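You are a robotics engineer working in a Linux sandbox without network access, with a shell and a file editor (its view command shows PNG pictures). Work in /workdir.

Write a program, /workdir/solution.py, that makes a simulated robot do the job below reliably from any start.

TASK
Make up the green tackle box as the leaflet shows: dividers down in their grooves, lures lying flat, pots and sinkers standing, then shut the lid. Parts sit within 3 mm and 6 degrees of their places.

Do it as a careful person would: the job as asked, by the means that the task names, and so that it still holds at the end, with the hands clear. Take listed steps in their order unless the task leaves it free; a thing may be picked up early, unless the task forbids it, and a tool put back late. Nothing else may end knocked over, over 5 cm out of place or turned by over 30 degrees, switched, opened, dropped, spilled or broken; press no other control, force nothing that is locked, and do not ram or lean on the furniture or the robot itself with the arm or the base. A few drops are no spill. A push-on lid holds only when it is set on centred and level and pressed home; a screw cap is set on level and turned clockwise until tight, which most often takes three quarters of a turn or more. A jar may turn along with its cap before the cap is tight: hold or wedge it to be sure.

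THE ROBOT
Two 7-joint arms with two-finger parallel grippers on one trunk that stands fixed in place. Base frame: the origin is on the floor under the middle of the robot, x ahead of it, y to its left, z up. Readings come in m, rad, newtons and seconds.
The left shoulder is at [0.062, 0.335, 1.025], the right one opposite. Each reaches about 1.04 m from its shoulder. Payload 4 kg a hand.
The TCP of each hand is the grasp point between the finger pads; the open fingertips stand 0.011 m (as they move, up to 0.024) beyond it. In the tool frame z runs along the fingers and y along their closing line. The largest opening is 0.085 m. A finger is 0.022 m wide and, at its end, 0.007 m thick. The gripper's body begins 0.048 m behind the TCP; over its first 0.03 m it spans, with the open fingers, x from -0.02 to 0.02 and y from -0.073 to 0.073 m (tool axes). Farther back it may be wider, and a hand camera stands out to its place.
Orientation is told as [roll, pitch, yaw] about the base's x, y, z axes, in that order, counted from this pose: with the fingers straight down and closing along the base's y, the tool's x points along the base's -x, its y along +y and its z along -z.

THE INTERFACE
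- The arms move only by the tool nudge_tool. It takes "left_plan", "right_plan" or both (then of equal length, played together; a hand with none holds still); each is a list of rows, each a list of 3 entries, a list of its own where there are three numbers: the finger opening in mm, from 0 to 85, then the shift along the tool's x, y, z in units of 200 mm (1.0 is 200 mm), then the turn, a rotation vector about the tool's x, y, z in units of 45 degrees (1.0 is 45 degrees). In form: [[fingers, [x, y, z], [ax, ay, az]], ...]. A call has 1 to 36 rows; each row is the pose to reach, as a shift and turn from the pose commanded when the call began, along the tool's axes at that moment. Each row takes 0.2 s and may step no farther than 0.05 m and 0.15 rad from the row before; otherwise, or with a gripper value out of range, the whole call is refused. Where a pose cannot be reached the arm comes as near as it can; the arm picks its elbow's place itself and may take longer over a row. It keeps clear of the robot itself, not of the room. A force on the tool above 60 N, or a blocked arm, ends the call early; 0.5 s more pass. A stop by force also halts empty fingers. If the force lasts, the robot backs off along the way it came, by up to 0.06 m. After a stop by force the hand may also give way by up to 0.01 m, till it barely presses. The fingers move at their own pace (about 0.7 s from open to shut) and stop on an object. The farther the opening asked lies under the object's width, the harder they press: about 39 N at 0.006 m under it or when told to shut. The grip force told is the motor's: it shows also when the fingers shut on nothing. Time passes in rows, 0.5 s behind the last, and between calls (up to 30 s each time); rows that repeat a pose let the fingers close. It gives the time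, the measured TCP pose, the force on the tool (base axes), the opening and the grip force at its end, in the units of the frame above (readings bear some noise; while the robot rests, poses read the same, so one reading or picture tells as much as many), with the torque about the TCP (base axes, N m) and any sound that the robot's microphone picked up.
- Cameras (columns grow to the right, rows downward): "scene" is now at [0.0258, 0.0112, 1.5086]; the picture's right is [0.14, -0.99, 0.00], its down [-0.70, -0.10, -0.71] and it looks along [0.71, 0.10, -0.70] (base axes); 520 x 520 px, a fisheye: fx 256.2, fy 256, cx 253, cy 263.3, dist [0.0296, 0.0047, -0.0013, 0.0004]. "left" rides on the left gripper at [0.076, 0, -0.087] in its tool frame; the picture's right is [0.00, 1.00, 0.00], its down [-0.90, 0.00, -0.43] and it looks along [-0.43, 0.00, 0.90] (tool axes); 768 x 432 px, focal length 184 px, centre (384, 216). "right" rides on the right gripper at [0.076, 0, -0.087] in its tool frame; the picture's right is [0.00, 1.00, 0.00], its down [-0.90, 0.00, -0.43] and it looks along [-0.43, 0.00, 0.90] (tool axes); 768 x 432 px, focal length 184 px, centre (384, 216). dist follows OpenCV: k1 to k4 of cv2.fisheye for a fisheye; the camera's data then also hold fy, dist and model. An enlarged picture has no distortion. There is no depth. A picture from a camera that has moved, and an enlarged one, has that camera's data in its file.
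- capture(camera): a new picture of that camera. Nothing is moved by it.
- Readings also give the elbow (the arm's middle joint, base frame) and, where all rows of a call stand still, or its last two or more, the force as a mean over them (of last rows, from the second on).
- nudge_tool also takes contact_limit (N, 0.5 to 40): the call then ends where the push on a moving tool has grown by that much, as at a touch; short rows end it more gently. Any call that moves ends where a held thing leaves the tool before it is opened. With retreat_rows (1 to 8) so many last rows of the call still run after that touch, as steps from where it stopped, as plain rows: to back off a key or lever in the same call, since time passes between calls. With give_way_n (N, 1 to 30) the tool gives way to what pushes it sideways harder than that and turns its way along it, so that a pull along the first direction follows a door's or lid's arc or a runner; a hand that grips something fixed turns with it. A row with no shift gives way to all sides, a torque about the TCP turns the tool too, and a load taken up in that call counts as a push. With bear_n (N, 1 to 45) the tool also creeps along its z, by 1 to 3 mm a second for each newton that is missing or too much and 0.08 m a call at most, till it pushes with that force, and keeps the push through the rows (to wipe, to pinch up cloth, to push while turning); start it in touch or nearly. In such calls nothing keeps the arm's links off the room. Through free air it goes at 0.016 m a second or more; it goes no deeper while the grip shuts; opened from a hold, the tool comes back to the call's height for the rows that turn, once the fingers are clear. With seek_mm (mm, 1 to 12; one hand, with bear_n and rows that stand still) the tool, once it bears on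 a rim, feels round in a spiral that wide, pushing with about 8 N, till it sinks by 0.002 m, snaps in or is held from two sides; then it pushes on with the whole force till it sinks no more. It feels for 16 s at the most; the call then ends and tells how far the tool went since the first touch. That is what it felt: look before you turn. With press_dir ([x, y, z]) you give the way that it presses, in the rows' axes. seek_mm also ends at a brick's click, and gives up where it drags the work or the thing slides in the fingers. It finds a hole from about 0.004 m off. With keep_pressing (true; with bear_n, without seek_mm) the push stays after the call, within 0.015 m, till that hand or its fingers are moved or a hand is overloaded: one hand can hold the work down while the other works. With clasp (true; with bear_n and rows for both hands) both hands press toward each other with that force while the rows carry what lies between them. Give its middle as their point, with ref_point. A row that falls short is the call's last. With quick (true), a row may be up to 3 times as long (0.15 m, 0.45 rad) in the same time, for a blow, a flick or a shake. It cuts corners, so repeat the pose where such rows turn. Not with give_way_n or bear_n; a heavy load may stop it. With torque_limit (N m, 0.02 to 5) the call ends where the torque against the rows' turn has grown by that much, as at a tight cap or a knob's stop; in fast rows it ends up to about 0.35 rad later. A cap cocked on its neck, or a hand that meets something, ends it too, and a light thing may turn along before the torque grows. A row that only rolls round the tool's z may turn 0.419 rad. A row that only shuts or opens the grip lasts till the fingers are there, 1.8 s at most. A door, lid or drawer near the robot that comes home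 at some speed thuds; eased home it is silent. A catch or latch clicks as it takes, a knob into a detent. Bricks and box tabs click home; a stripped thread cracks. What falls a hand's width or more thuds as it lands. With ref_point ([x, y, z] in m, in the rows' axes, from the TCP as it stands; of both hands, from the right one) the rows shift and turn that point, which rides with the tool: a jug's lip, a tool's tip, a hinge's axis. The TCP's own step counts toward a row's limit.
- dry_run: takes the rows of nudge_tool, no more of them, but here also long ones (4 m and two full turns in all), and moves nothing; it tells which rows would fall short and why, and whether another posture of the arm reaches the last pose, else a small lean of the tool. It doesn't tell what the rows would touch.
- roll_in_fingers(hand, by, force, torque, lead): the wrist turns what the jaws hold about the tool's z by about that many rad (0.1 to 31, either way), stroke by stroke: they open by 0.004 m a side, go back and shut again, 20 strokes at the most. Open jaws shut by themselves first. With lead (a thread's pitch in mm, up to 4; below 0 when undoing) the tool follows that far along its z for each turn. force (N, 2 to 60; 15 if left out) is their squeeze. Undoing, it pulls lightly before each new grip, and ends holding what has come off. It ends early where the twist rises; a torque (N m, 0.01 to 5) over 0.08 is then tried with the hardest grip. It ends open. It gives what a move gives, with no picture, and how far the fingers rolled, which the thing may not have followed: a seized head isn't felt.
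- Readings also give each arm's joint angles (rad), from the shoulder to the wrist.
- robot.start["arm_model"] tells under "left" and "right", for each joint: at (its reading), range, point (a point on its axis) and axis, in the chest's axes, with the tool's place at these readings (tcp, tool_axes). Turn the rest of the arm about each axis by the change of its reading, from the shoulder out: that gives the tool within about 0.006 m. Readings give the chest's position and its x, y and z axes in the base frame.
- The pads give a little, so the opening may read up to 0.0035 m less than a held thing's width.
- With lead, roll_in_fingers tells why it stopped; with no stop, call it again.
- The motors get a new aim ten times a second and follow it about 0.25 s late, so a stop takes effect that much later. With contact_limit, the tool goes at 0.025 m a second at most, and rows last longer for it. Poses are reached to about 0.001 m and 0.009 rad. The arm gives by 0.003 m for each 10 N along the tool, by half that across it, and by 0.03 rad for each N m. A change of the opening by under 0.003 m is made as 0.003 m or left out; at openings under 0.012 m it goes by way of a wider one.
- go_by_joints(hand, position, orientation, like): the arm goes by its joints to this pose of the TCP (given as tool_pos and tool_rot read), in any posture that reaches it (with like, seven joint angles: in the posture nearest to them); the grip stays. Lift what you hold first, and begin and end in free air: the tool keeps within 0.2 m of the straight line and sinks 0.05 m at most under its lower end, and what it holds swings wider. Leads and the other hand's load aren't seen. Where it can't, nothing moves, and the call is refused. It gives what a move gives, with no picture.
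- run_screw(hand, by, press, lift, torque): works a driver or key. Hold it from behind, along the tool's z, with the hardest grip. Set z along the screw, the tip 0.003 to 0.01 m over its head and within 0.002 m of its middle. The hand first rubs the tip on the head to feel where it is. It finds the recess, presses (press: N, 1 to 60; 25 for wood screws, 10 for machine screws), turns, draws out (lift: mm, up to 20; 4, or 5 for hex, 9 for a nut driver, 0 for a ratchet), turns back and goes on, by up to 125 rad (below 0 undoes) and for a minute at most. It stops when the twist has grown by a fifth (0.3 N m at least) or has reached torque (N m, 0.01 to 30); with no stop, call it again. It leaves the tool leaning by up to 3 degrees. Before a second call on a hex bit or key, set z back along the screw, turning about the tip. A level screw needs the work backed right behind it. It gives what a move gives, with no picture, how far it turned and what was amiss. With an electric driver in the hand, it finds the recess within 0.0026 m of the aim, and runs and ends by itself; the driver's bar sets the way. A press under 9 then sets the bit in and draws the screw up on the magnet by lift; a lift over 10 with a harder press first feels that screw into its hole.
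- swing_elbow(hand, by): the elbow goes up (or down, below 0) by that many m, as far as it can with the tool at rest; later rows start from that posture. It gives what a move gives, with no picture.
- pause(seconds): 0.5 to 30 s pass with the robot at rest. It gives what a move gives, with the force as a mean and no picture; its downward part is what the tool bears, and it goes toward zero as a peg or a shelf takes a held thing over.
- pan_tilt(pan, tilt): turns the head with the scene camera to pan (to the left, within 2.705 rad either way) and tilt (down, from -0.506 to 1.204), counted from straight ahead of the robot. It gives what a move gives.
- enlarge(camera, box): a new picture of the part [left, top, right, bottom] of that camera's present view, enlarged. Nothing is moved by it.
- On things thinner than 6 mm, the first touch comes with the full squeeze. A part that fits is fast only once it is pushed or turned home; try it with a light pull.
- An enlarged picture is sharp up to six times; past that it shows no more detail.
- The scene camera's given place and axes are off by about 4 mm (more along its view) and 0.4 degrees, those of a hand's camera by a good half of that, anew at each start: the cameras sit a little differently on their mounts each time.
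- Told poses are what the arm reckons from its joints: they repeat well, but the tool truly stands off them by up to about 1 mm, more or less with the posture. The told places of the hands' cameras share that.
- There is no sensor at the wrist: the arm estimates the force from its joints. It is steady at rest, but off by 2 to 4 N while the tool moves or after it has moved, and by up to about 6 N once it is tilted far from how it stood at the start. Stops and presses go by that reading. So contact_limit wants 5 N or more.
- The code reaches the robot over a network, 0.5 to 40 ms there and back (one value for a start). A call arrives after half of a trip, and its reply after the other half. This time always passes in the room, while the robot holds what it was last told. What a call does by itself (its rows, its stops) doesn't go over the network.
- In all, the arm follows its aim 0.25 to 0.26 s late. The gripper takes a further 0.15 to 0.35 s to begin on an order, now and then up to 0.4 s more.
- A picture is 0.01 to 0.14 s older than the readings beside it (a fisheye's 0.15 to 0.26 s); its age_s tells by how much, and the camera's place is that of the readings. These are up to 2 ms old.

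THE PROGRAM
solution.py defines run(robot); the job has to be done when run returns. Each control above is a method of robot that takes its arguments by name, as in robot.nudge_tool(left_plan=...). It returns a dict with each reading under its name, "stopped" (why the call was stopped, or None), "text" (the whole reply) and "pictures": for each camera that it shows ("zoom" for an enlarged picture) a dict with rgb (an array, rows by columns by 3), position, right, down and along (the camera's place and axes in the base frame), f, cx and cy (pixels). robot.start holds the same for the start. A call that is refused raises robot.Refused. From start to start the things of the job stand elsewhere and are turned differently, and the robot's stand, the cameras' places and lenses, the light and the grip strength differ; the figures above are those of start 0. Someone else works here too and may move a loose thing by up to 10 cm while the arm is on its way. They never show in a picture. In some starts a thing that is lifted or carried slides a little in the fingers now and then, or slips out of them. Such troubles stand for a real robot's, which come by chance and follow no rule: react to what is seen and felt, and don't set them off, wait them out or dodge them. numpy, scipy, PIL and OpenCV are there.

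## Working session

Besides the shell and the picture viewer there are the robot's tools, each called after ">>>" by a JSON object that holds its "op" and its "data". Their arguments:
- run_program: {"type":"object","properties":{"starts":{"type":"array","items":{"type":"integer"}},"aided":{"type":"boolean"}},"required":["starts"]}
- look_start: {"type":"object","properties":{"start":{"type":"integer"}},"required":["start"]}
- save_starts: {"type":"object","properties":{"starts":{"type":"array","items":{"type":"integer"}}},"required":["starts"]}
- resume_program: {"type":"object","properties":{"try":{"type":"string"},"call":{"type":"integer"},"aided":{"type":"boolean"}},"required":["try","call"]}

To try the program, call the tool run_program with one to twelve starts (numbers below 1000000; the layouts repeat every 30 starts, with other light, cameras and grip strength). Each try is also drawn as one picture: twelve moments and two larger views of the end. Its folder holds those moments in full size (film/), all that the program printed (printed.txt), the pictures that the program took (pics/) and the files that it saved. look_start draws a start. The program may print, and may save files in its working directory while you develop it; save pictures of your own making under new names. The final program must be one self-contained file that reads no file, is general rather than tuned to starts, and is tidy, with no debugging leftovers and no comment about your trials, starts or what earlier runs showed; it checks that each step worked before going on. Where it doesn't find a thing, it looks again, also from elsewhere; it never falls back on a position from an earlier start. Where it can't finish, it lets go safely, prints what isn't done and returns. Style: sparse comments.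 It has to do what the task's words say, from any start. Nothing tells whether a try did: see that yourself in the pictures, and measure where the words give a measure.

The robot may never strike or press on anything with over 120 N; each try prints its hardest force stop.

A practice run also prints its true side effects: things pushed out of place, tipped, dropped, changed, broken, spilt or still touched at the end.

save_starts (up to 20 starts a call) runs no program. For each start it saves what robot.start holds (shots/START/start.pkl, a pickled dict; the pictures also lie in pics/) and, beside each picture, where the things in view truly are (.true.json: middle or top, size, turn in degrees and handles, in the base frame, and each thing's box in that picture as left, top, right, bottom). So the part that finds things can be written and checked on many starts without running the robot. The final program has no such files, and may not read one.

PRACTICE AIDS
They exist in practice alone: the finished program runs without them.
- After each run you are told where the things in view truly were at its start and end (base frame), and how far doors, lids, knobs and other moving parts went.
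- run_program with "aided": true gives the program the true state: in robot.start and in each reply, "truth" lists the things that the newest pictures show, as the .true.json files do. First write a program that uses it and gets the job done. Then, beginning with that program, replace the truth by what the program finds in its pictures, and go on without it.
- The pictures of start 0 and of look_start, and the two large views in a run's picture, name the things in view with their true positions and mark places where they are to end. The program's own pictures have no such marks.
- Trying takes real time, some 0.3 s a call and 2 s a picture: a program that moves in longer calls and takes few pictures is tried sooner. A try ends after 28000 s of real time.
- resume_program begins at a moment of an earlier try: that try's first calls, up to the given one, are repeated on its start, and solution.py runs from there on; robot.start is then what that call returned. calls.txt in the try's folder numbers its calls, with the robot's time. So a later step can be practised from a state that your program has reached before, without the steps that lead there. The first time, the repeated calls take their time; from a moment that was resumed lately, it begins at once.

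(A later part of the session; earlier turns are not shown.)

```bash
cd /workdir; cat src/e_plan.py
```

```text
# ---------------------------------------------------------------- planning

SINKER_DROP, LID_OPENING = 6.3 * MM, 24


class World:
    """What stands where. Packed parts are kept by their place in the leaflet, in the box's frame."""

    def __init__(self):
        self.front = self.wall = self.box = self.lid = self.rack = None
        self.cards, self.loose, self.packed = [], [], {}

    def floors(self):
        table = block((self.front / MM, self.back() / MM), (-1200, self.wall / MM), (TABLE / MM - 40, TABLE / MM))
        return np.vstack([table, placed(self.box, BOX_BODY[0])])

    def back(self):
        return max([self.front + 0.63] + [card[0, 3] + 0.17 for card in self.cards])

    def room(self):
        wall, back = self.wall / MM, self.back() / MM
        return np.vstack([block((-500, 1500), (wall, wall + 300), (0, 2500), 8),
                          block((back, back + 300), (-1500, 1500), (0, 2500), 12),
                          block((-150, 147), (-600, 600), (0, 900), 8), block((-60, 70), (-60, 60), (0, 1600), 20)]
                         + [placed(card, CARD_BODY) for card in self.cards])

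    def part(self, slot):
        return Thing(LEAFLET[slot][0], self.box @ self.packed[slot], sure=True)

    def things(self, without=None):
        return [thing for thing in self.loose + [self.part(slot) for slot in self.packed]
                if without is None or thing.kind is not without.kind or apart(thing.T, without.T)[0] > MM]

    def rack_body(self):
        return RACK_BODY[:0] if self.rack is None else placed(self.rack, RACK_BODY)

    def parts(self, without=None):
        return np.vstack([placed(self.box, BOX_BODY[1:]), self.rack_body()]
                         + [placed(thing.T, thing.kind.body) for thing in self.things(without)])

    def obstacles(self, without=None):
        return np.vstack([self.room(), self.parts(without), placed(lid_pose(self.box, self.lid), LID_BODY)])

    def blocks(self):
        return np.vstack([self.floors(), self.obstacles()])

    def screens(self, without=None):
        """The blocks that can't be seen through."""
        return np.vstack([self.parts(without), placed(lid_pose(self.box, self.lid), LID_OPAQUE)])

    def off_box(self, place):
        """How far outside the box's outline a place lies."""
        return (np.abs(apply(inverse(self.box), place))[:2] - [0.123, 0.0605]).max()

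    def veiled(self, place):
        """Whether a place lies under the open lid."""
        x, y, _ = apply(inverse(self.box), place)
        return abs(x) < 0.14 and 0.06 < y < 0.15

    def over_rack(self, place):
        return self.rack is not None and (np.abs(apply(inverse(self.rack), place)[:2]) < [0.1, 0.02]).all()

    def racked(self, thing):
        return thing.kind is DIVIDER and thing.upright and self.over_rack(thing.place)

    def floor_under(self, place):
        return self.seat(0)[2, 3] if self.off_box(place) < 0 else TABLE + 6 * MM * self.over_rack(place)

    def move_rack(self, T):
        """Where the rack isn't known any more, nor are the dividers in it."""
        for thing in list(filter(self.racked, self.loose)):
            if T is None:
                self.loose.remove(thing)
            else:
                thing.T = T @ inverse(self.rack) @ thing.T
        self.rack = T

    def move_box(self, T):
        for thing in self.loose:
            if self.off_box(thing.place) < 0:
                thing.T = T @ inverse(self.box) @ thing.T
        self.box = T

    def seat(self, slot):
        _, row, number = LEAFLET[slot]
        return self.box @ pose(np.array([groove(number), row * ROW, FLOOR]) * MM)

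    def missing(self):
        return Counter(kind for kind, _, _ in LEAFLET) - Counter(thing.kind for thing in self.things())

    def due(self):
        return [slot for slot in range(len(LEAFLET)) if slot not in self.packed]

    def strays(self):
        return [thing for thing in self.loose if self.off_box(thing.place) < 3 * MM]

    def seating(self, thing):
        """The nearest free slot for a thing, and the pose in that seat which is most like its own."""
        slot = min((slot for slot in self.due() if LEAFLET[slot][0] is thing.kind),
                   key=lambda slot: apart(self.seat(slot), thing.T)[0])
        if thing.kind.round and thing.upright:
            return slot, pose(self.seat(slot)[:3, 3], thing.T[:3, :3])
        return slot, min(spun(self.seat(slot), 180), key=lambda T: apart(T, thing.T)[1])

    def to_open(self, thing):
        """The way from a thing in the box to the middle line of its row, clear of what stands across that."""
        x, y, _ = apply(inverse(self.box), thing.place)
        spot, along = apply(self.box, [x, np.sign(y) * ROW * MM, 12 * MM]), self.box[:3, 0]
        ahead, back = 0.1 * depths(spot, 0.1 * np.array([along, -along]), self.parts(thing))
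        wanted = min(0.048, (ahead + back) / 2)
        return (spot - thing.place) * [1, 1, 0] + along * (max(0, wanted - back) - max(0, wanted - ahead))

    def pack(self, thing, slot):
        """A divider's groove tells its place better than a picture does."""
        self.loose.remove(thing)
        self.packed[slot] = inverse(self.box) @ (self.seat(slot) if thing.kind is DIVIDER else thing.T)

    def unpack(self, slot):
        self.loose.append(self.part(slot))
        del self.packed[slot]
        return self.loose[-1]

    def releases(self, slot):
        """The poses in which a part may be let go at its seat."""
        kind = LEAFLET[slot][0]
        return spun(shifted(self.seat(slot), Z * SINKER_DROP * (kind is SINKER)), 5 if kind.form == "pot" else 180)


class Hold:
    """A way to hold a part: a point of it lies at pad (across, up from the tip); all in mm."""

    def __init__(self, point, rot, width, pad=(0, 0), price=0.0):
        self.width, self.price = width, price
        self.tool = pose((np.array(point) - rot @ [pad[0], 0, tip_depth(width) - pad[1]]) * MM, rot)


def pitched(pitch, heading=0, roll=0):
    return turn(Z * heading * DEG) @ turn(X * roll * DEG) @ turn(Y * pitch * DEG) @ DOWN


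PITCHES = (0, 12, -12, 25, -25, 40, -40)


def corner(pitch):
    """The place on a pitched pad's end that is to meet a part: the lower, the more it is pitched."""
    return -11 * np.clip(pitch / 45, -1, 1), 0


def packing_holds(kind):
    """The holds that leave the fingers room at the part's seat."""
    if kind is DIVIDER:
        return [Hold((0, 0, 29.5), pitched(pitch, 90), 2.5, (0, bite - abs(pitch) / 15), price)
                for pitch in PITCHES for bite, price in ((13, 0), (6, 3))]
    if kind is SINKER:
        return [Hold((0, 0, 13.5), pitched(45), 14, corner(45))]
    if kind.round:
        return [Hold((0, 0, z - abs(pitch) / 30), pitched(pitch), 28, corner(pitch), price)
                for pitch in PITCHES for z, price in ((19, 0), (22.5, 4))]
    return [Hold((12 * (kind is not CRANK), 0, 4.5), pitched(pitch, heading), kind.width, corner(pitch))
            for pitch in PITCHES for heading in (0, 180)]


def all_holds(kind):
    """Every sound pinch on a part, from all sides and with any part of the pads."""
    across, ends, faces = np.eye(3), turn(X * 90 * DEG), turn(Z * 90 * DEG)
    if kind is DIVIDER:
        pinches = [((0, y, z), faces, 2.5, abs(y) / 30) for y in (0, -18, 18) for z in (8, 21.5)]
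        pinches += [((0, 0, z), across, 55, 0.5) for z in (5.5, 14.75, 24)]
        pinches += [((0, y, 14.75), ends, 29.5, 0.5 + abs(y) / 30) for y in (0, -15, 15)]
    elif kind is SINKER:
        pinches = [((0, 0, 7), across, 16, 0), ((0, 0, 13), across, 14.5, 1), ((0, 0, 11), ends, 22, 2)]
    elif kind.round:
        pinches = [((0, 0, z), across, 27.5, price) for z, price in ((13, 0), (22, 0.3), (24, 2), (4, 1.5))]
        pinches += [((x, 0, 13), ends, 26, 0.5 - x / 5) for x in (0, -9)]
    else:
        pinches = [((x, 0, kind.height / 2 / MM), turn(Z * yaw * DEG) @ turn(X * roll * DEG), kind.width,
                    abs(yaw) / 12 + abs(roll) / 10 + abs(x - 10) / 10)
                   for x in (10, 0) for yaw in (0, 25, -25) for roll in (0, 15, -15)]
    pads = [((0, 9), 0), ((0, 5), 0.2), ((0, 2), 0.8), ((7, 4), 0.6), ((-7, 4), 0.6), ((9.5, 1.5), 1.5), ((-9.5, 1.5), 1.5)]
    return [Hold(point, frame @ turn(Y * angle * DEG) @ DOWN @ turn(Z * flip), width, pad, price + extra)
            for point, frame, width, price in pinches for angle in range(0, 360, 15) for flip in (0, np.pi)
            for pad, extra in pads[:2 if width < 3 else None]]


def sliding_holds(kind):
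    """Pinches that needn't bear a part's weight: at its top, or on a lure anywhere along it."""
    if kind is SINKER:
        return [Hold((0, 0, 19.8), pitched(pitch), 10.5, corner(pitch)) for pitch in (45, -45)]
    if kind.round:
        return [Hold((0, 0, z), pitched(pitch), 28, corner(pitch), price) for pitch in PITCHES for z, price in ((22, 0), (23.8, 2))]
    points = skin(kind, 600)[0] / MM
    return [Hold((x, 0, 5.5), pitched(pitch, heading), 2 * points[np.abs(points[:, 0] - x) < 11, 1].max(), corner(pitch), abs(x - 8) / 12)
            for x in np.arange(points[:, 0].min() + 4, points[:, 0].max(), 4) for pitch in (0, 20, -20) for heading in (0, 180)]


def fingertips(point, headings):
    """Shut fingers, set down on a point."""
    return [Hold(point, pitched(pitch, heading), 0, (-11 * np.sign(pitch), 0)) for pitch in PITCHES for heading in headings]


def wall_holds():
    return [Hold((groove(number), -57.5, RIM), pitched(pitch, heading), 7, (0, 7))
            for number in (1.5, 3.5, 4.5, 6.5, 8.5) for pitch in (0, 25, -25) for heading in (0, 180)]


def lid_path(box, opened, along, flip, pitch, lean):
    """Tool poses that straddle the lid's edge: the far finger tips it over, the near one lets it down."""
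    path = []
    for angle in [*np.linspace(opened / DEG + 4, 84, 9), *np.linspace(68, 15 - 0.36 * lean, 13)]:
        leaning = turn(X * np.interp(angle, [20, 70], [lean, 0]) * DEG)
        rot = leaning @ turn(Y * pitch * DEG) @ turn(Z * flip * DEG) @ DOWN
        edge = apply(lid_pose(pose(), angle * DEG), np.array([along, 1 - LID_LENGTH, 1]) * MM)
        aside = leaning @ Y * (-10.5 if angle > 75 else 10.5)
        path.append(pose(edge + (aside - rot[:, 2] * (tip_depth(LID_OPENING) - np.interp(angle, [10, 60], [7, 12]))) * MM, rot))
    return box @ np.array(path)


# How a hand meets a part at pose T: with that opening, from the posture q, which lies at lift above it.
Stance = namedtuple("Stance", "price hand hold T opening lift q")
Move = namedtuple("Move", "price thing pick put")


def cheapest(options):
    return min(filter(None, options), key=lambda option: option.price, default=None)


def lean_price(tools):
    lean = np.arccos(np.clip(-tools[..., 2, 2], -1, 1)) / DEG
    return np.where(lean < 62, (lean / 42) ** 2, np.inf)


class Planner:
    SWIVELS = np.array([0, 0.35, -0.35, 0.7, -0.7, 1.1, -1.1])

    def __init__(self, rig, world):
        self.rig, self.world = rig, world
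        self.shunned = {hand: [] for hand in HANDS}

    def supposing(self, **changes):
        """A planner for a world that differs from this one."""
        other = copy.copy(self)
        other.world = copy.copy(self.world)
        vars(other.world).update(changes)
        return other

    def other_arm(self, hand, parked=False):
        other = HANDS[hand == "left"]
        T, links = self.rig.chains[other].links(PARKED if parked else self.rig.joints(other))
        return np.vstack([links[0], placed(T[0], block((-70, 70), (-70, 70), (-240, 25), 25))])

    def postures(self, hand, paths, fixed):
        """For each path of tool poses, the price and the first posture of the arm's best way along it."""
        chain, count = self.rig.chains[hand], len(self.SWIVELS)
        swivel, q, first = np.tile(self.SWIVELS, len(paths)), None, None
        price, fixed = 0.4 * np.abs(swivel), np.vstack([fixed, self.world.floors(), self.other_arm(hand, parked=True)])
        for T in np.repeat(paths, count, axis=0).transpose(1, 0, 2, 3):
            before = q
            q, sound = chain.solve(T, swivel, q)
            first = q if first is None else first
            gap = clearance(chain.links(q)[1], fixed)
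            sound &= (gap > 0) & (np.abs(q[:, 6]) < 2.85) & (np.abs(q[:, 5]) > 0.25) & (q[:, 3] > 0.3)
            if before is not None:
                sound &= np.abs(q - before).max(1) < 1
            for posture in self.shunned[hand]:
                sound &= np.abs(q - posture).max(1) > 0.25
            strain = 6 * np.maximum(0, 0.75 - q[:, 3]) + 2 * np.maximum(0, 0.6 - np.abs(q[:, 5])) + 0.05 * q[:, 6] ** 2
            price += np.where(sound, strain + 60 * (0.03 - gap), np.inf) / paths.shape[1]
        best = price.reshape(-1, count).argmin(1) + count * np.arange(len(paths))
        return price[best], first[best]

    def stances(self, hold, poses, margins, fixed, body=None, slanted=False):
        """Each hand's best stance at one of the poses, the fingers open by one of the margins (mm)."""
        poses = poses[np.isfinite(lean_price(poses @ hold.tool))]
        shut = placed(poses @ hold.tool, gripper(hold.width))
        room = clearance(shut, self.world.floors()) if len(poses) else np.zeros(0)
        if (room > -MM).any():
            poses, room = (a[(room > -MM) & (clearance(shut, fixed) > 0.2 * MM)] for a in (poses, room))
        if not (room > -MM).any():
            return {}
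        tools = poses @ hold.tool
        lifts, price = np.tile(0.07 * Z, (len(poses), 1)), lean_price(tools) + np.maximum(0, 1 - room / MM)
        if slanted:
            lifts, price = np.vstack([lifts, -0.11 * tools[:, :3, 2]]), np.append(price, price + 1)
            poses, tools = np.tile(poses, (2, 1, 1)), np.tile(tools, (2, 1, 1))
        paths = np.repeat(tools[:, None], 6, axis=1)
        paths[..., :3, 3] += lifts[:, None] * np.array([1, 0.7, 0.45, 0.25, 0.1, 0])[:, None]
        gaps = np.array([clearance(placed(paths, gripper(min(85, hold.width + margin))).reshape(len(paths), -1, 16), fixed)
                         for margin in margins])
        tight = np.where(gaps > 0.2 * MM, 3 / (1 + np.abs(gaps) / MM) - 20 * gaps + 0.7 * np.arange(len(margins))[:, None], np.inf)
        price += tight.min(0)
        if body is not None:
            load = placed(paths[:, :3] @ inverse(hold.tool), body).reshape(len(paths), -1, 16)
            price[clearance(load, fixed) < -1.5 * MM] = np.inf
        free, found = np.flatnonzero(np.isfinite(price)), {}
        for hand in HANDS if len(free) else ():
            strain, q = self.postures(hand, paths[free][:, [0, -1]], fixed)
            best = (strain + price[free]).argmin()
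            k = free[best]
            if np.isfinite(strain[best]):
                found[hand] = Stance(strain[best] + price[k], hand, hold, poses[k],
                                     min(85, hold.width + margins[tight[:, k].argmin()]), lifts[k], q[best])
        return found

    def puts(self, kind, hold, targets, fixed):
        boxed = self.world.off_box(targets[0, :3, 3]) < 0
        margin = {"divider": 6.5, "sinker": 4}.get(kind.form, 2) if boxed else 9
        return self.stances(hold, targets, (margin,), fixed, kind.body)

    def move(self, thing, choices, holds):
        """The cheapest stances in which one hand takes a thing and puts it down, or None.

        Each choice is a stack of poses to put it in; a later one counts only if the earlier ones fail.
        """
        kind, fixed, picks = thing.kind, self.world.obstacles(thing), {}
        poses = spun(thing.T, 15 if kind.round else 180 if kind is DIVIDER else 360)
        first = np.array([hold.price + lean_price(poses @ hold.tool).min() for hold in holds])
        for targets in choices:
            bounds = first + [lean_price(targets @ hold.tool).min() for hold in holds]
            best, least = None, np.inf
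            for k in np.argsort(bounds, kind="stable"):
                if bounds[k] >= least - (1.5 if len(holds) > 100 else 0):
                    break
                if k not in picks:
                    picks[k] = self.stances(holds[k], poses, (17, 9, 4), fixed, kind.body, slanted=True)
                puts = self.puts(kind, holds[k], targets, fixed) if picks[k] else {}
                for hand in (hand for hand in puts if hand in picks[k]):
                    price = holds[k].price + picks[k][hand].price + puts[hand].price
                    if price < least:
                        best, least = Move(price, thing, picks[k][hand], puts[hand]), price
            if best:
                return best

    def fits(self, thing, stance):
        """Whether the fingers still have room where the thing has turned out to be."""
        path = np.array([shifted(thing.T @ stance.hold.tool, share * stance.lift) for share in (0, 0.15, 0.35)])
        return clearance(placed(path, gripper(stance.opening)), self.world.obstacles(thing)).min() > 0

    def pack(self, thing, slot):
        return self.move(thing, [self.world.releases(slot)], packing_holds(thing.kind)) if thing.upright else None

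    def relay(self, thing):
        """A move that stands a thing in the open, or at least lays it there; or None."""
        return self.move(thing, self.rests(thing), packing_holds(thing.kind) + all_holds(thing.kind))

    def ahead(self, slot, loose=()):
        """A planner for the time when a slot's turn has come."""
        seats = [inverse(self.world.box) @ self.world.seat(before) for before in range(slot)]
        return self.supposing(loose=list(loose), packed=dict(enumerate(seats)))

    def gets(self, thing):
        """Whether a thing can be picked up when its turn has come, even if the lid hangs a little lower."""
        slot = self.world.seating(thing)[0]
        then = self.ahead(slot, [thing]).supposing(lid=self.world.lid + 6 * DEG)
        return bool(then.pack(thing, slot) or not self.world.racked(thing) and then.relay(thing))

    def reaches(self, slot):
        kind, fixed = LEAFLET[slot][0], self.world.obstacles()
        return any(self.puts(kind, hold, self.world.releases(slot), fixed) for hold in packing_holds(kind))

    def reaches_all(self):
        """Whether the box can be filled and shut where it stands."""
        return all(self.ahead(slot).reaches(slot) for slot in range(len(LEAFLET))) and bool(self.lid_way())

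    def shove(self, thing, seat):
        """A stance from which the fingers pinch a thing and slide it to a seat, or None."""
        fixed, found = self.world.obstacles(thing), []
        spins = spun(pose(), 15 if thing.kind.round else 360)
        for hold, margin in itertools.product(sliding_holds(thing.kind), (7, 3.5)):
            free = clearance(placed(seat @ spins @ hold.tool, gripper(hold.width + margin)), fixed) > 0.2 * MM
            for stance in self.stances(hold, thing.T @ spins[free], (margin,), fixed).values() if free.any() else ():
                found.append(stance._replace(price=stance.price + hold.price - margin / 3))
        return cheapest(found)

    def rests(self, thing):
        """Stacks of poses at clear places of the table, the handiest first: standing, then lying."""
        spots = grid(np.arange(self.world.front + 0.09, 0.66, 0.03), np.arange(-0.4, 0.37, 0.04), [TABLE + 0.02])
        gap = clearance(rods(spots, spots + 0.15 * Z, 0)[:, None], self.world.obstacles(thing), 0.11)
        price = np.linalg.norm(spots[:, :2] - [0.47, 0], axis=1) - 5 * gap + 0.5 * np.linalg.norm(spots - thing.place, axis=1)
        kind, kept = thing.kind, []
        for k in np.argsort(price):
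            if gap[k] > 0.045 and all(np.linalg.norm(spots[k] - spot) > 0.1 for spot in kept):
                kept.append(spots[k])
        ways = [pose()] + [kind.flip] * (kind.form == "lure")
        return [np.vstack([spun(flat_pose(*spot[:2]), 30) @ rest @ way for way in ways])
                for rest in (pose(), kind.fallen) if rest is not None for spot in kept[:4]]

    def touch(self, T, holds, margin, without=None):
        """The best stance at something that isn't to be lifted, or None."""
        fixed = self.world.obstacles(without)
        return cheapest(stance._replace(price=stance.price + hold.price) for hold in holds
                        for stance in self.stances(hold, T[None], (margin,), fixed).values())

    def stroke(self, thing, by):
        """A stance of the shut fingertips on top of a thing and their way, which draws or rolls it along; or None."""
        points = apply(thing.T, skin(thing.kind)[0])
        top = np.append(thing.place[:2], points[np.linalg.norm((points - thing.place)[:, :2], axis=1) < 9 * MM, 2].max())
        axis = thing.T[:3, 2 if thing.kind.round else 0]
        rolls = unit(np.cross(axis, Z)) * (thing.kind is not DIVIDER and abs(axis[2]) < 0.7)
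        way = by + rolls * (np.clip(2 * by @ rolls, -0.018, 0.018) - by @ rolls)
        way *= min(1, 0.028 / np.linalg.norm(way))
        ahead = unit(by) @ self.world.box[:3, :3]
        holds = [Hold(point, pitched(pitch, heading), 0, (-11 * np.sign(pitch), 0), point @ ahead / 16 + abs(pitch) / 12 + offset)
                 for heading in range(0, 360, 90) for pitch in (0, 20, -20) for x, y in grid((0, 4, -4, 8, -8), (0, 4, -4))
                 for point, offset in [(turn(Z * heading * DEG) @ (x, y, 0), np.hypot(x, y) / 8)] if not (pitch and x)]
        T, fixed = pose(top, self.world.box[:3, :3]), self.world.obstacles(thing)
        for share in (1, 0.6, 0.3):
            tools = np.array([shifted(T @ hold.tool, share * way - MM * Z) for hold in holds])
            free = clearance(placed(tools, gripper(0)), fixed) > 0.2 * MM
            stance = self.touch(T, itertools.compress(holds, free), 0, thing)
            if stance:
                return stance, share * way

    def box_places(self, toward, most):
        """Free places to draw the box to: the near ones first, and of those the most in the given direction."""
        world = self.world
        others = np.vstack([world.room(), world.rack_body()] + [
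            placed(thing.T, thing.kind.body) for thing in world.loose if world.off_box(thing.place) > 0])
        body = np.vstack([BOX_OUTSIDE, placed(lid_pose(pose(), world.lid), LID_BODY)])
        now = clearance(placed(world.box[None], body), others)[0]
        for distance in np.arange(0.044, most, 0.033):
            for way in sorted(spun(pose(), 30)[:, :3, 0], key=lambda way: -way @ toward):
                path = np.array([shifted(world.box, way * distance * share) for share in np.linspace(0.2, 1, 5)])
                on_table = apply(path[-1], corners((-123, 123), (-61, 61), 0))[:, 0].min() > world.front
                if way @ toward > 0 and on_table and clearance(placed(path, body), others).min() > min(now, 4 * MM):
                    yield path[-1]

    def lid_way(self):
        """The hand, its first posture and the style of the best way to shut the lid; or None."""
        world, found = self.world, []
        styles = list(itertools.product((-60, 60), (0, 180), (0, 20, -20), (25, 0)))
        paths = np.array([lid_path(world.box, world.lid, *style)[[0, 0, 8, 14, 21]] for style in styles])
        paths[:, 0, 2, 3] += 0.05
        price = np.array([(pitch / 20) ** 2 + (lean == 0) for _, _, pitch, lean in styles])
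        price[clearance(placed(paths, gripper(LID_OPENING)).reshape(len(paths), -1, 16), world.room()) < 0] = np.inf
        for hand in HANDS:
            strain, q = self.postures(hand, paths, world.room())
            found += zip(strain + price, [hand] * len(q), q, styles)
        least, *way = min(found, key=lambda f: f[0])
        return way if np.isfinite(least) else None

    def lookout(self, place, distance):
        """A hand, and postures in which its camera sees a place from all round, if there are any."""
        fixed, found = self.world.blocks(), []
        lid = placed(lid_pose(self.world.box, self.world.lid), LID_BODY)
        ways = [pitched(0)] + [pitched(lean, heading) for lean in (17, 34, 50) for heading in range(0, 360, 30)]
        tools = np.array([spun(pose(place - rot[:, 2] * (distance + more), rot), 30) for more in (0, 0.04, 0.09) for rot in ways])
        blind = [np.mean([hidden(eye, place[None], lid) for eye in (ring @ self.rig.mounts["left"])[::2, :3, 3]]) for ring in tools]
        gap = clearance(placed(tools, gripper(85)).reshape(len(tools), -1, 16), fixed)
        price = 3 * lean_price(tools[:, 0]) + 6 * np.array(blind) + 25 * np.linalg.norm(tools[:, 0, :3, 3] - place, axis=1)
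        free = np.flatnonzero(gap > 0.012)
        for hand, roll in itertools.product(HANDS, (0, 6)) if len(free) else ():
            strain, q = self.postures(hand, tools[free][:, [roll]], fixed)
            best = (strain + price[free]).argmin()
            found.append((strain[best] + price[free[best]], hand, q[best]))
        price, hand, q = min(found, key=lambda f: f[0], default=(np.inf, None, None))
        return (hand, [np.append(q[:6], roll) for roll in (-2.3, -0.77, 0.77, 2.3)]) if np.isfinite(price) else (None, [])

    def route(self, hand, goal, load):
        """Postures that lead to the goal without touching anything; load is in the tool's frame."""
        chain, start = self.rig.chains[hand], self.rig.joints(hand)
        fixed = np.vstack([self.world.blocks(), self.other_arm(hand)])
        body = np.vstack([gripper(self.rig.width(hand)), *load])

        def gap(a, b):
            T, links = chain.links(np.linspace(a, b, 2 + int(np.abs(a - b)[:6].max() / 0.03 + abs(a - b)[6] / 0.15)))
            return clearance(np.concatenate([links, placed(T, body)], 1), fixed).min()

        def detours(q):
            T = chain.forward(q)[0][0]
            backed, sound = chain.solve(shifted(T, -0.09 * T[:3, 2])[None], q[2], q[None])
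            return [q, *backed[sound], *(q + np.outer([0.15, 0.35], [0, -1, 0, 0, 0, 0, 0])),
                    np.concatenate([q[:1] - 0.5 * q[2], PARKED[1:6], q[6:]])]

        def length(path):
            return sum(np.abs(b - a).max() + 0.5 for a, b in itertools.pairwise(path) if a is not b)

        paths = sorted(([start, a, b, goal] for a in detours(start) for b in detours(goal)), key=length)
        paths += [[start, start, via, goal] for via in goal + np.random.default_rng(0).normal(0, 0.25, (80, 7)) * (np.arange(7) < 4)]
        ends, best = (gap(start, start), gap(goal, goal)), (-np.inf, None)
        for path in paths:
            needed = np.minimum([ends[0], min(ends) if path[1] is start or path[2] is goal else 1, ends[1]], 0.025) - 3 * MM
            spare = min(gap(a, b) - least for (a, b), least in zip(itertools.pairwise(path), needed))
            best = max(best, (spare, path), key=lambda f: f[0])
            if spare >= 0:
                break
        if best[0] < -0.015:
            raise Blocked("no free way for the arm")
        return [b for a, b in itertools.pairwise(best[1]) if a is not b]
```

```bash
cd /workdir; sed -n 1,420p src/f_job.py
```

```text
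# ---------------------------------------------------------------- looking about

class Stuck(Exception):
    """The job can't be taken any further."""


class Scout:
    """Moves the hand that is at work about the table, and keeps the world up to date."""

    def __init__(self, robot):
        self.rig, self.world = Rig(robot), World()
        self.planner = Planner(self.rig, self.world)
        self.hand, self.held, self.exit = "left", None, None
        self.doubts, self.hints, self.tries = [], [], Counter()
        self.box_in_doubt = False

    def tool(self):
        return self.rig.tool(self.hand)

    def load(self):
        return [placed(self.held.T, self.held.kind.body)] if self.held else []

    def travel(self, hand, goal):
        if hand != self.hand:
            self.park()
            self.hand = hand
        if np.abs(goal - self.rig.joints(hand)).max() > 0.01:
            try:
                for q in [goal] if self.world.box is None else self.planner.route(hand, goal, self.load()):
                    self.rig.swing(hand, q)
            except Blocked:
                self.planner.shunned[hand].append(goal)
                raise

    def park(self):
        self.travel(self.hand, np.append(PARKED[:6], np.clip(self.rig.joints(self.hand)[6], -1.6, 1.6)))

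    def scan(self, camera):
        """A map of the table by the head's camera, or by that of a hand held high over it."""
        tiles = [(np.array([x, y, TABLE]), half) for x, half in ((0.38, 64), (0.72, 56)) for y in (0.36, 0, -0.36)]
        if camera == "scene":
            return Scan([self.rig.overlook(place, half) for place, half in tiles])
        above = pose((0.42, 0.17 if camera == "left" else -0.17, 1.17), DOWN)
        self.travel(camera, self.rig.chains[camera].solve(above[None], 0.0)[0][0])
        scan = Scan([self.rig.look(camera, place + corners((-200, 200), (-210, 210), 0)) for place, _ in tiles])
        scan.cover(scan.views[0].blockers[:10], 3)
        return scan

    def survey(self):
        self.park()
        for camera in ("scene",) + HANDS:
            if self.take_stock(self.scan(camera)) and self.world.rack is not None:
                return
        if self.world.box is None:
            raise Trouble("the box is not in sight")

    def take_stock(self, scan):
        world = self.world
        if world.front is None:
            world.front, world.wall = scan.table_edges()
        scan.free &= (scan.points[..., 0] > world.front) & (scan.points[..., 1] < world.wall - 0.01)
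        world.cards = world.cards or scan.cards()
        scan.free &= scan.points[..., 0] < world.back()
        for card in world.cards:
            scan.cover(placed(card, CARD_BODY), 3)
        box, lid = scan.box(world.box)
        if box is None:
            return False
        if world.box is None:
            world.box, world.lid = box, lid
        if np.any(np.array(apart(box, world.box)) > [0.011, 2.5 * DEG]) or abs(lid - world.lid) > 15 * DEG:
            world.move_box(box)
            world.lid, self.box_in_doubt = lid, bool(world.packed)
        scan.cover(placed(box, BOX_OUTSIDE), 3)
        scan.cover(placed(lid_pose(box, lid), LID_OPAQUE), 2)
        rack = scan.rack()
        if rack is not None and (world.rack is None or np.linalg.norm((rack - world.rack)[:3, 3]) > 0.03):
            world.move_rack(None)
            world.rack = rack
            world.loose += [Thing(DIVIDER, rack @ slot) for slot in RACK_SLOTS if world.missing()[DIVIDER] == len(RACK_SLOTS)]
        if world.rack is not None:
            scan.cover(placed(world.rack, block((-98, 98), (-28, 28), (0, 36))), 3)
        world.loose = [thing for thing in world.loose if thing.sure or world.racked(thing)]
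        for thing in world.loose:
            scan.cover(placed(thing.T, thing.kind.body), 9)
        for kind in KINDS:
            world.loose += scan.things(kind, world.missing()[kind], self.doubts)
        return True

    def see(self, thing, reach, spin):
        """Measures a loose thing with the hand's camera; forgets it if it isn't there."""
        world, view = self.world, self.rig.look(self.hand, thing.around(reach + 6 * MM))
        T, thing.quality = refit(thing, [view], reach, spin, [world.screens(thing)])
        if thing.quality < (0.3 if thing.kind.form == "lure" or not thing.upright else 0.4):
            world.loose.remove(thing)
            self.doubts.append(thing)
            self.suspect(thing.place)
            raise Trouble(f"the {thing.kind.name} isn't where it was")
        for other in world.loose if not thing.sure and not world.racked(thing) else ():
            if not other.sure and not world.racked(other) and other is not thing and apart(other.T, T)[0] < 0.1:
                other.T = shifted(other.T, (T - thing.T)[:3, 3])
        thing.T, thing.sure = T, True
        return view

    def see_roll(self, lure, reach, spin):
        """How far a lure is rolled off its flat. Where its eye doesn't show, that is far."""
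        view = self.see(lure, reach, spin)
        roll = find_roll(lure, view)
        roll = -28 * DEG if roll is None else np.clip(roll, -28 * DEG, 28 * DEG)
        lure.rolled = not -11 * DEG < roll < 7 * DEG
        return roll

    def see_box(self, reach, views=None):
        world = self.world
        views = views or [self.rig.look(self.hand, apply(world.box, corners((-130, 130), (-68, 68), RIM)))]
        T, quality = fit(world.box, [(view, BOX_SHAPE) for view in views],
                         shifts(reach, X, Y) + shifts(2 * MM, Z) + turns(6 * reach, Z),
                         [placed(self.tool(), blocks) for blocks in self.load()])
        if quality < 0.35 or abs(T[2, 3] - TABLE) > 5 * MM:
            raise Trouble("the box isn't where it was")
        world.move_box(T)

    def see_rack(self):
        world = self.world
        view = self.rig.look(self.hand, apply(world.rack, corners((-120, 120), (-45, 45), 16)))
        dividers = [(apply(inverse(world.rack) @ thing.T, cloud), cue)
                    for thing in filter(world.racked, world.loose) for cloud, cue in DIVIDER.shape[:1]]
        T, quality = fit(world.rack, [(view, RACK_SHAPE + dividers)], shifts(18 * MM, X, Y) + turns(5 * DEG, Z))
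        world.move_rack(T if quality > 0.3 else None)
        if world.rack is None:
            raise Trouble("the rack isn't where it was")

    def see_lid(self, angles):
        world = self.world
        view = self.rig.look(self.hand, np.vstack([apply(lid_pose(world.box, angle), corners((-130, 130), (-135, 0), 0))
                                                   for angle in angles]))
        angle, quality = find_lid(world.box, [view], angles)
        if quality > 0.25:
            world.lid = angle

    def suspect(self, place):
        """Notes a place where something may have come to lie."""
        self.hints.append(np.append(place[:2], TABLE + 0.01))
        self.box_in_doubt |= self.world.off_box(place) < 0.08

    def look_round(self, place, region, distance=0.1):
        """Pictures of a region from four sides."""
        hand, postures = self.planner.lookout(place, distance)
        views = []
        for q in postures[::-1] if hand and self.rig.joints(hand)[6] > 0 else postures:
            self.travel(hand, q)
            if self.rig.asked[hand] < 85:
                self.rig.grip(hand, 85)
            views.append(self.rig.look(hand, region))
        return views

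    def pick_out(self, views, place):
        """Adds what is missing, as far as the pictures show it; what isn't in a seat gets a closer look."""
        world = self.world

        def credible(thing):
            return sum(other.kind is thing.kind and np.linalg.norm(other.place - thing.place) < 4 * MM for other in self.doubts) < 3

        while found := [thing for kind in world.missing()
                        for thing in list(filter(credible, locate(kind, views, place, 0.17, world)))[:1]]:
            thing = max(found, key=lambda thing: thing.quality)
            if thing.quality < 0.7 or not (thing.upright and (thing.kind is not DIVIDER or world.racked(thing))):
                thing = self.examine(thing, views)
            if thing:
                world.loose.append(thing)

    def examine(self, thing, views):
        """The thing as it lies by close pictures from all round, or None if it isn't there."""
        close = self.look_round(thing.place, thing.around(0.02), 0.07)
        if not close:
            return thing
        views = views[-4:] * (self.world.veiled(thing.place)) + [self.rig.look(self.hand, thing.around(0.13))]
        for again in locate(thing.kind, close + views, thing.place, 0.024, self.world):
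            if again.kind is DIVIDER:
                again.T = righted(again, close, [self.world.screens()])
            return again
        self.doubts += [thing] * 3

    def search(self, place):
        views = self.look_round(place, place + corners((-120, 120), (-120, 120), 0))
        if views:
            self.pick_out(views, place)
        for thing in self.world.strays():
            self.book(thing)

    def inspect(self):
        """Checks every part in the box, and finds what has strayed into it."""
        world = self.world
        middle = apply(world.box, 0.02 * Z)
        views = self.look_round(middle, apply(world.box, corners((-150, 150), (-90, 90), (0, RIM))))
        if not views:
            raise Stuck("the box is out of reach")
        self.see_box(14 * MM, views)
        world.loose = [thing for thing in world.loose if thing not in world.strays()]
        for slot in list(world.packed):
            part = world.unpack(slot)
            screens = [world.screens(part)]
            T, part.quality = refit(part, views, 5 * MM, 6 * DEG, screens, 4 * MM * (part.kind is DIVIDER))
            if part.quality > (0.4 if part.kind.form == "lure" else 0.58):
                part.T = part.T if part.kind.form == "lure" and np.all(np.array(apart(T, part.T)) < [3 * MM, 4 * DEG]) else T
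            elif share_in_view(part, views, screens) > 0.3:
                world.loose.remove(part)
                self.hints.append(part.place)
        self.pick_out(views, middle)
        for thing in world.strays():
            self.book(thing)
        self.box_in_doubt = False

    def book(self, thing):
        """Counts a thing as packed if it sits in a seat; after many tries a near miss has to do."""
        slot, seat = self.world.seating(thing)
        off, askew = apart(seat, thing.T)
        slack = np.interp(self.tries["pack", slot], [2, 5, 9], [2.2, 3, 6]) + (thing.kind is DIVIDER)
        if off < slack * MM and askew < 2 * slack * DEG and not thing.rolled:
            self.world.pack(thing, slot)


# ---------------------------------------------------------------- handling things

class Handler(Scout):
    """Takes things and puts them down, rolls lures flat, draws the box and shuts it."""

    def __init__(self, robot):
        super().__init__(robot)
        self.hold, self.grasp, self.drawn = None, None, np.zeros(3)

    def enter(self, stance):
        self.travel(stance.hand, stance.q)
        self.exit = self.tool()[:3, 3], unit(stance.lift)

    def leave(self):
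        if self.exit:
            (place, way), self.exit = self.exit, None
            left = (place - self.tool()[:3, 3]) @ way
            for length, stride in ((min(left, 0.025), 0.008), (left - 0.025, 0.02)):
                if length > MM:
                    self.rig.nudge(self.hand, length * way, stride)

    def pinch(self, T, stance):
        """Goes in from close by and shuts the fingers on what is at T."""
        rig, hand, hold = self.rig, self.hand, stance.hold
        rig.settle(hand, shifted(T @ hold.tool, 0.3 * stance.lift), 0.6 * MM)
        rig.approach(hand, T @ hold.tool, 0.008)
        rig.settle(hand, T @ hold.tool, 0.5 * MM)
        if not max(hold.width - 4.2, 1.2) < rig.grip(hand, max(0, hold.width - 5.5)) < hold.width + 4:
            rig.grip(hand, stance.opening)
            raise Trouble("the fingers didn't get the hold they were after")

    def take(self, thing, stance):
        """Lifts a thing, unless the close look calls for another plan."""
        thing.T = stance.T
        self.enter(stance)
        self.rig.grip(self.hand, stance.opening)
        if self.world.racked(thing):
            self.see_rack()
        self.see(thing, (8 if thing.sure or self.world.racked(thing) else 22) * MM, 15 * DEG)
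        if not self.planner.fits(thing, stance):
            return self.count("look", thing.kind, 12)
        self.rig.approach(self.hand, shifted(thing.T @ stance.hold.tool, 0.35 * stance.lift))
        self.see(thing, 3 * MM, 3 * DEG)
        thing.sure = False
        self.pinch(thing.T, stance)
        self.world.loose.remove(thing)
        self.held, self.hold = Thing(thing.kind, inverse(self.tool()) @ thing.T), stance.hold
        self.grasp = self.rig.width(self.hand)
        self.leave()

    def count(self, what, which, most):
        self.tries[what, which] += 1
        if self.tries[what, which] > most:
            raise Stuck(f"too many tries to {what}")

    def holding(self):
        return self.held is not None and self.rig.width(self.hand) > self.rig.asked[self.hand] + 1.2

    def put(self, stance):
        rig, world, hand, held = self.rig, self.world, self.hand, self.held
        boxed, local = world.off_box(stance.T[:3, 3]) < 0, inverse(world.box) @ stance.T
        drop = SINKER_DROP * (boxed and held.kind is SINKER)

        def goal(above):
            return shifted(world.box @ local if boxed else stance.T, above * Z) @ inverse(held.T)

        self.enter(stance)
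        if boxed:
            self.see_box(14 * MM)
            rig.approach(hand, goal(0.037 - drop))
            self.see_box(2 * MM)
            if abs(rig.width(hand) - self.grasp) > 0.9:
                raise Trouble(f"the {held.kind.name} has shifted in the fingers")
        rig.settle(hand, goal(0.035 - drop if boxed else 0.016))
        touched = rig.slide(hand, goal(-0.5 * MM if boxed else -3 * MM), 0.008, touch=7)
        short = self.tool()[2, 3] - goal(0)[2, 3]
        if touched and boxed and short > (5 if held.kind is SINKER else 20) * MM:
            self.box_in_doubt = True
            raise Trouble(f"something is in the {held.kind.name}'s way")
        self.box_in_doubt |= boxed and short > 2 * MM
        if not self.holding():
            raise Trouble(f"the {held.kind.name} has slipped")
        thing = Thing(held.kind, goal(-drop) @ held.T, sure=True)
        if held.kind.form == "lure" and thing.T[2, 2] < 0:
            thing.T = thing.T @ held.kind.flip
        self.held = None
        world.loose.append(thing)
        rig.grip(hand, stance.opening)
        self.leave()
        self.verify(thing)

    def carry(self, move):
        self.take(move.thing, move.pick)
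        if self.held:
            self.put(move.put)

    def shove(self, thing, stance):
        """Pinches a thing in the box and slides it to its seat."""
        rig, hand = self.rig, stance.hand
        thing.T = stance.T
        self.enter(stance)
        rig.grip(hand, stance.opening)
        self.see_box(14 * MM)
        rig.approach(hand, shifted(thing.T @ stance.hold.tool, 0.35 * stance.lift))
        self.see_box(2 * MM)
        self.see(thing, 4 * MM, 6 * DEG)
        if self.planner.fits(thing, stance):
            self.pinch(thing.T, stance)
            thing.T = self.world.seating(thing)[1]
            try:
                rig.approach(hand, thing.T @ stance.hold.tool, 3 * MM)
                rig.settle(hand, thing.T @ stance.hold.tool, 0.5 * MM)
            finally:
                rig.grip(hand, stance.opening)
        self.leave()
        self.verify(thing)

    def verify(self, thing):
        """Measures a thing that has just been let go."""
        boxed = self.world.off_box(thing.place) < 0
        if boxed:
            self.see_box(3 * MM)
        (self.see_roll if thing.kind.form == "lure" else self.see)(thing, (6 if boxed else 12) * MM, 12 * DEG)
        self.box_in_doubt |= boxed and thing.kind.round and thing.quality < 0.6
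        self.book(thing)

    def set_down(self):
        """Puts the held thing on the table, where it can be taken anew."""
        here, fixed = Thing(self.held.kind, self.tool() @ self.held.T), self.world.obstacles()
        for targets in self.planner.rests(here):
            stance = self.planner.puts(here.kind, self.hold, targets, fixed).get(self.hand)
            if stance:
                return self.put(stance)
        raise Stuck(f"no room to put the {here.kind.name} down")

    def flatten(self, lure):
        """Rolls a lure onto its flat under the shut fingertips, if need be; tells whether it was."""
        rig, height = self.rig, lure.kind.height
        stance = self.planner.touch(lure.T, fingertips((10, 0, height / MM), (180, 150, 210)), 0, lure)
        if stance is None:
            lure.rolled = False
            return False
        hand = stance.hand

        def tips(above):
            return shifted(lure.T @ stance.hold.tool, above * Z)

        self.enter(stance)
        rig.grip(hand, 0)
        self.see(lure, 14 * MM, 15 * DEG)
        for stroke in range(7):
            rig.approach(hand, tips(14 * MM))
            roll = self.see_roll(lure, 5 * MM, 4 * DEG)
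            if not lure.rolled or stroke == 6:
                break
            rig.settle(hand, tips(8 * MM), 0.6 * MM)
            rig.slide(hand, tips(-5 * MM), 0.003, touch=5)
            rig.nudge(hand, -0.8 * MM * Z)
            gone = 0
            for _ in range(3):
                way = np.clip(gone + (roll + DEG) * height, -9 * MM, 9 * MM) - gone
                rig.nudge(hand, way * lure.T[:3, 1], 2 * MM)
                lure.T, gone = shifted(lure.T, way / 2 * lure.T[:3, 1]), gone + way
                roll = self.see_roll(lure, 5 * MM, 4 * DEG)
                if abs(roll + DEG) < 1.2 * DEG or abs(gone) > 8.9 * MM:
                    break
            rig.nudge(hand, 4 * MM * Z, MM)
        lure.rolled = False
        self.leave()
        return stroke > 0

    def coax(self, thing, stance, way):
        """Draws a thing along under the shut fingertips, then finds it again."""
        rig, hand, before = self.rig, stance.hand, thing.place
        self.enter(stance)
        rig.grip(hand, 0)
        self.see_box(14 * MM)
        self.see(thing, 5 * MM, 8 * DEG)
        tips = shifted(stance.T @ stance.hold.tool, thing.place - before)
        self.world.loose.remove(thing)
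        self.suspect(thing.place + way / 2)
        rig.settle(hand, shifted(tips, 0.025 * Z), 0.6 * MM)
        if rig.slide(hand, shifted(tips, -8 * MM * Z), 4 * MM, touch=5):
            rig.nudge(hand, way, 3 * MM, touch=12)
        rig.nudge(hand, 5 * MM * Z, 2 * MM)
        self.leave()

    def draw_box(self, by):
        stance = self.planner.touch(self.world.box, wall_holds(), 8)
        if stance is None:
            raise Stuck("the box is out of reach")
        self.enter(stance)
        self.rig.grip(self.hand, stance.opening)
        self.see_box(14 * MM)
        self.rig.approach(self.hand, shifted(self.world.box @ stance.hold.tool, 0.35 * stance.lift))
        self.see_box(2 * MM)
```

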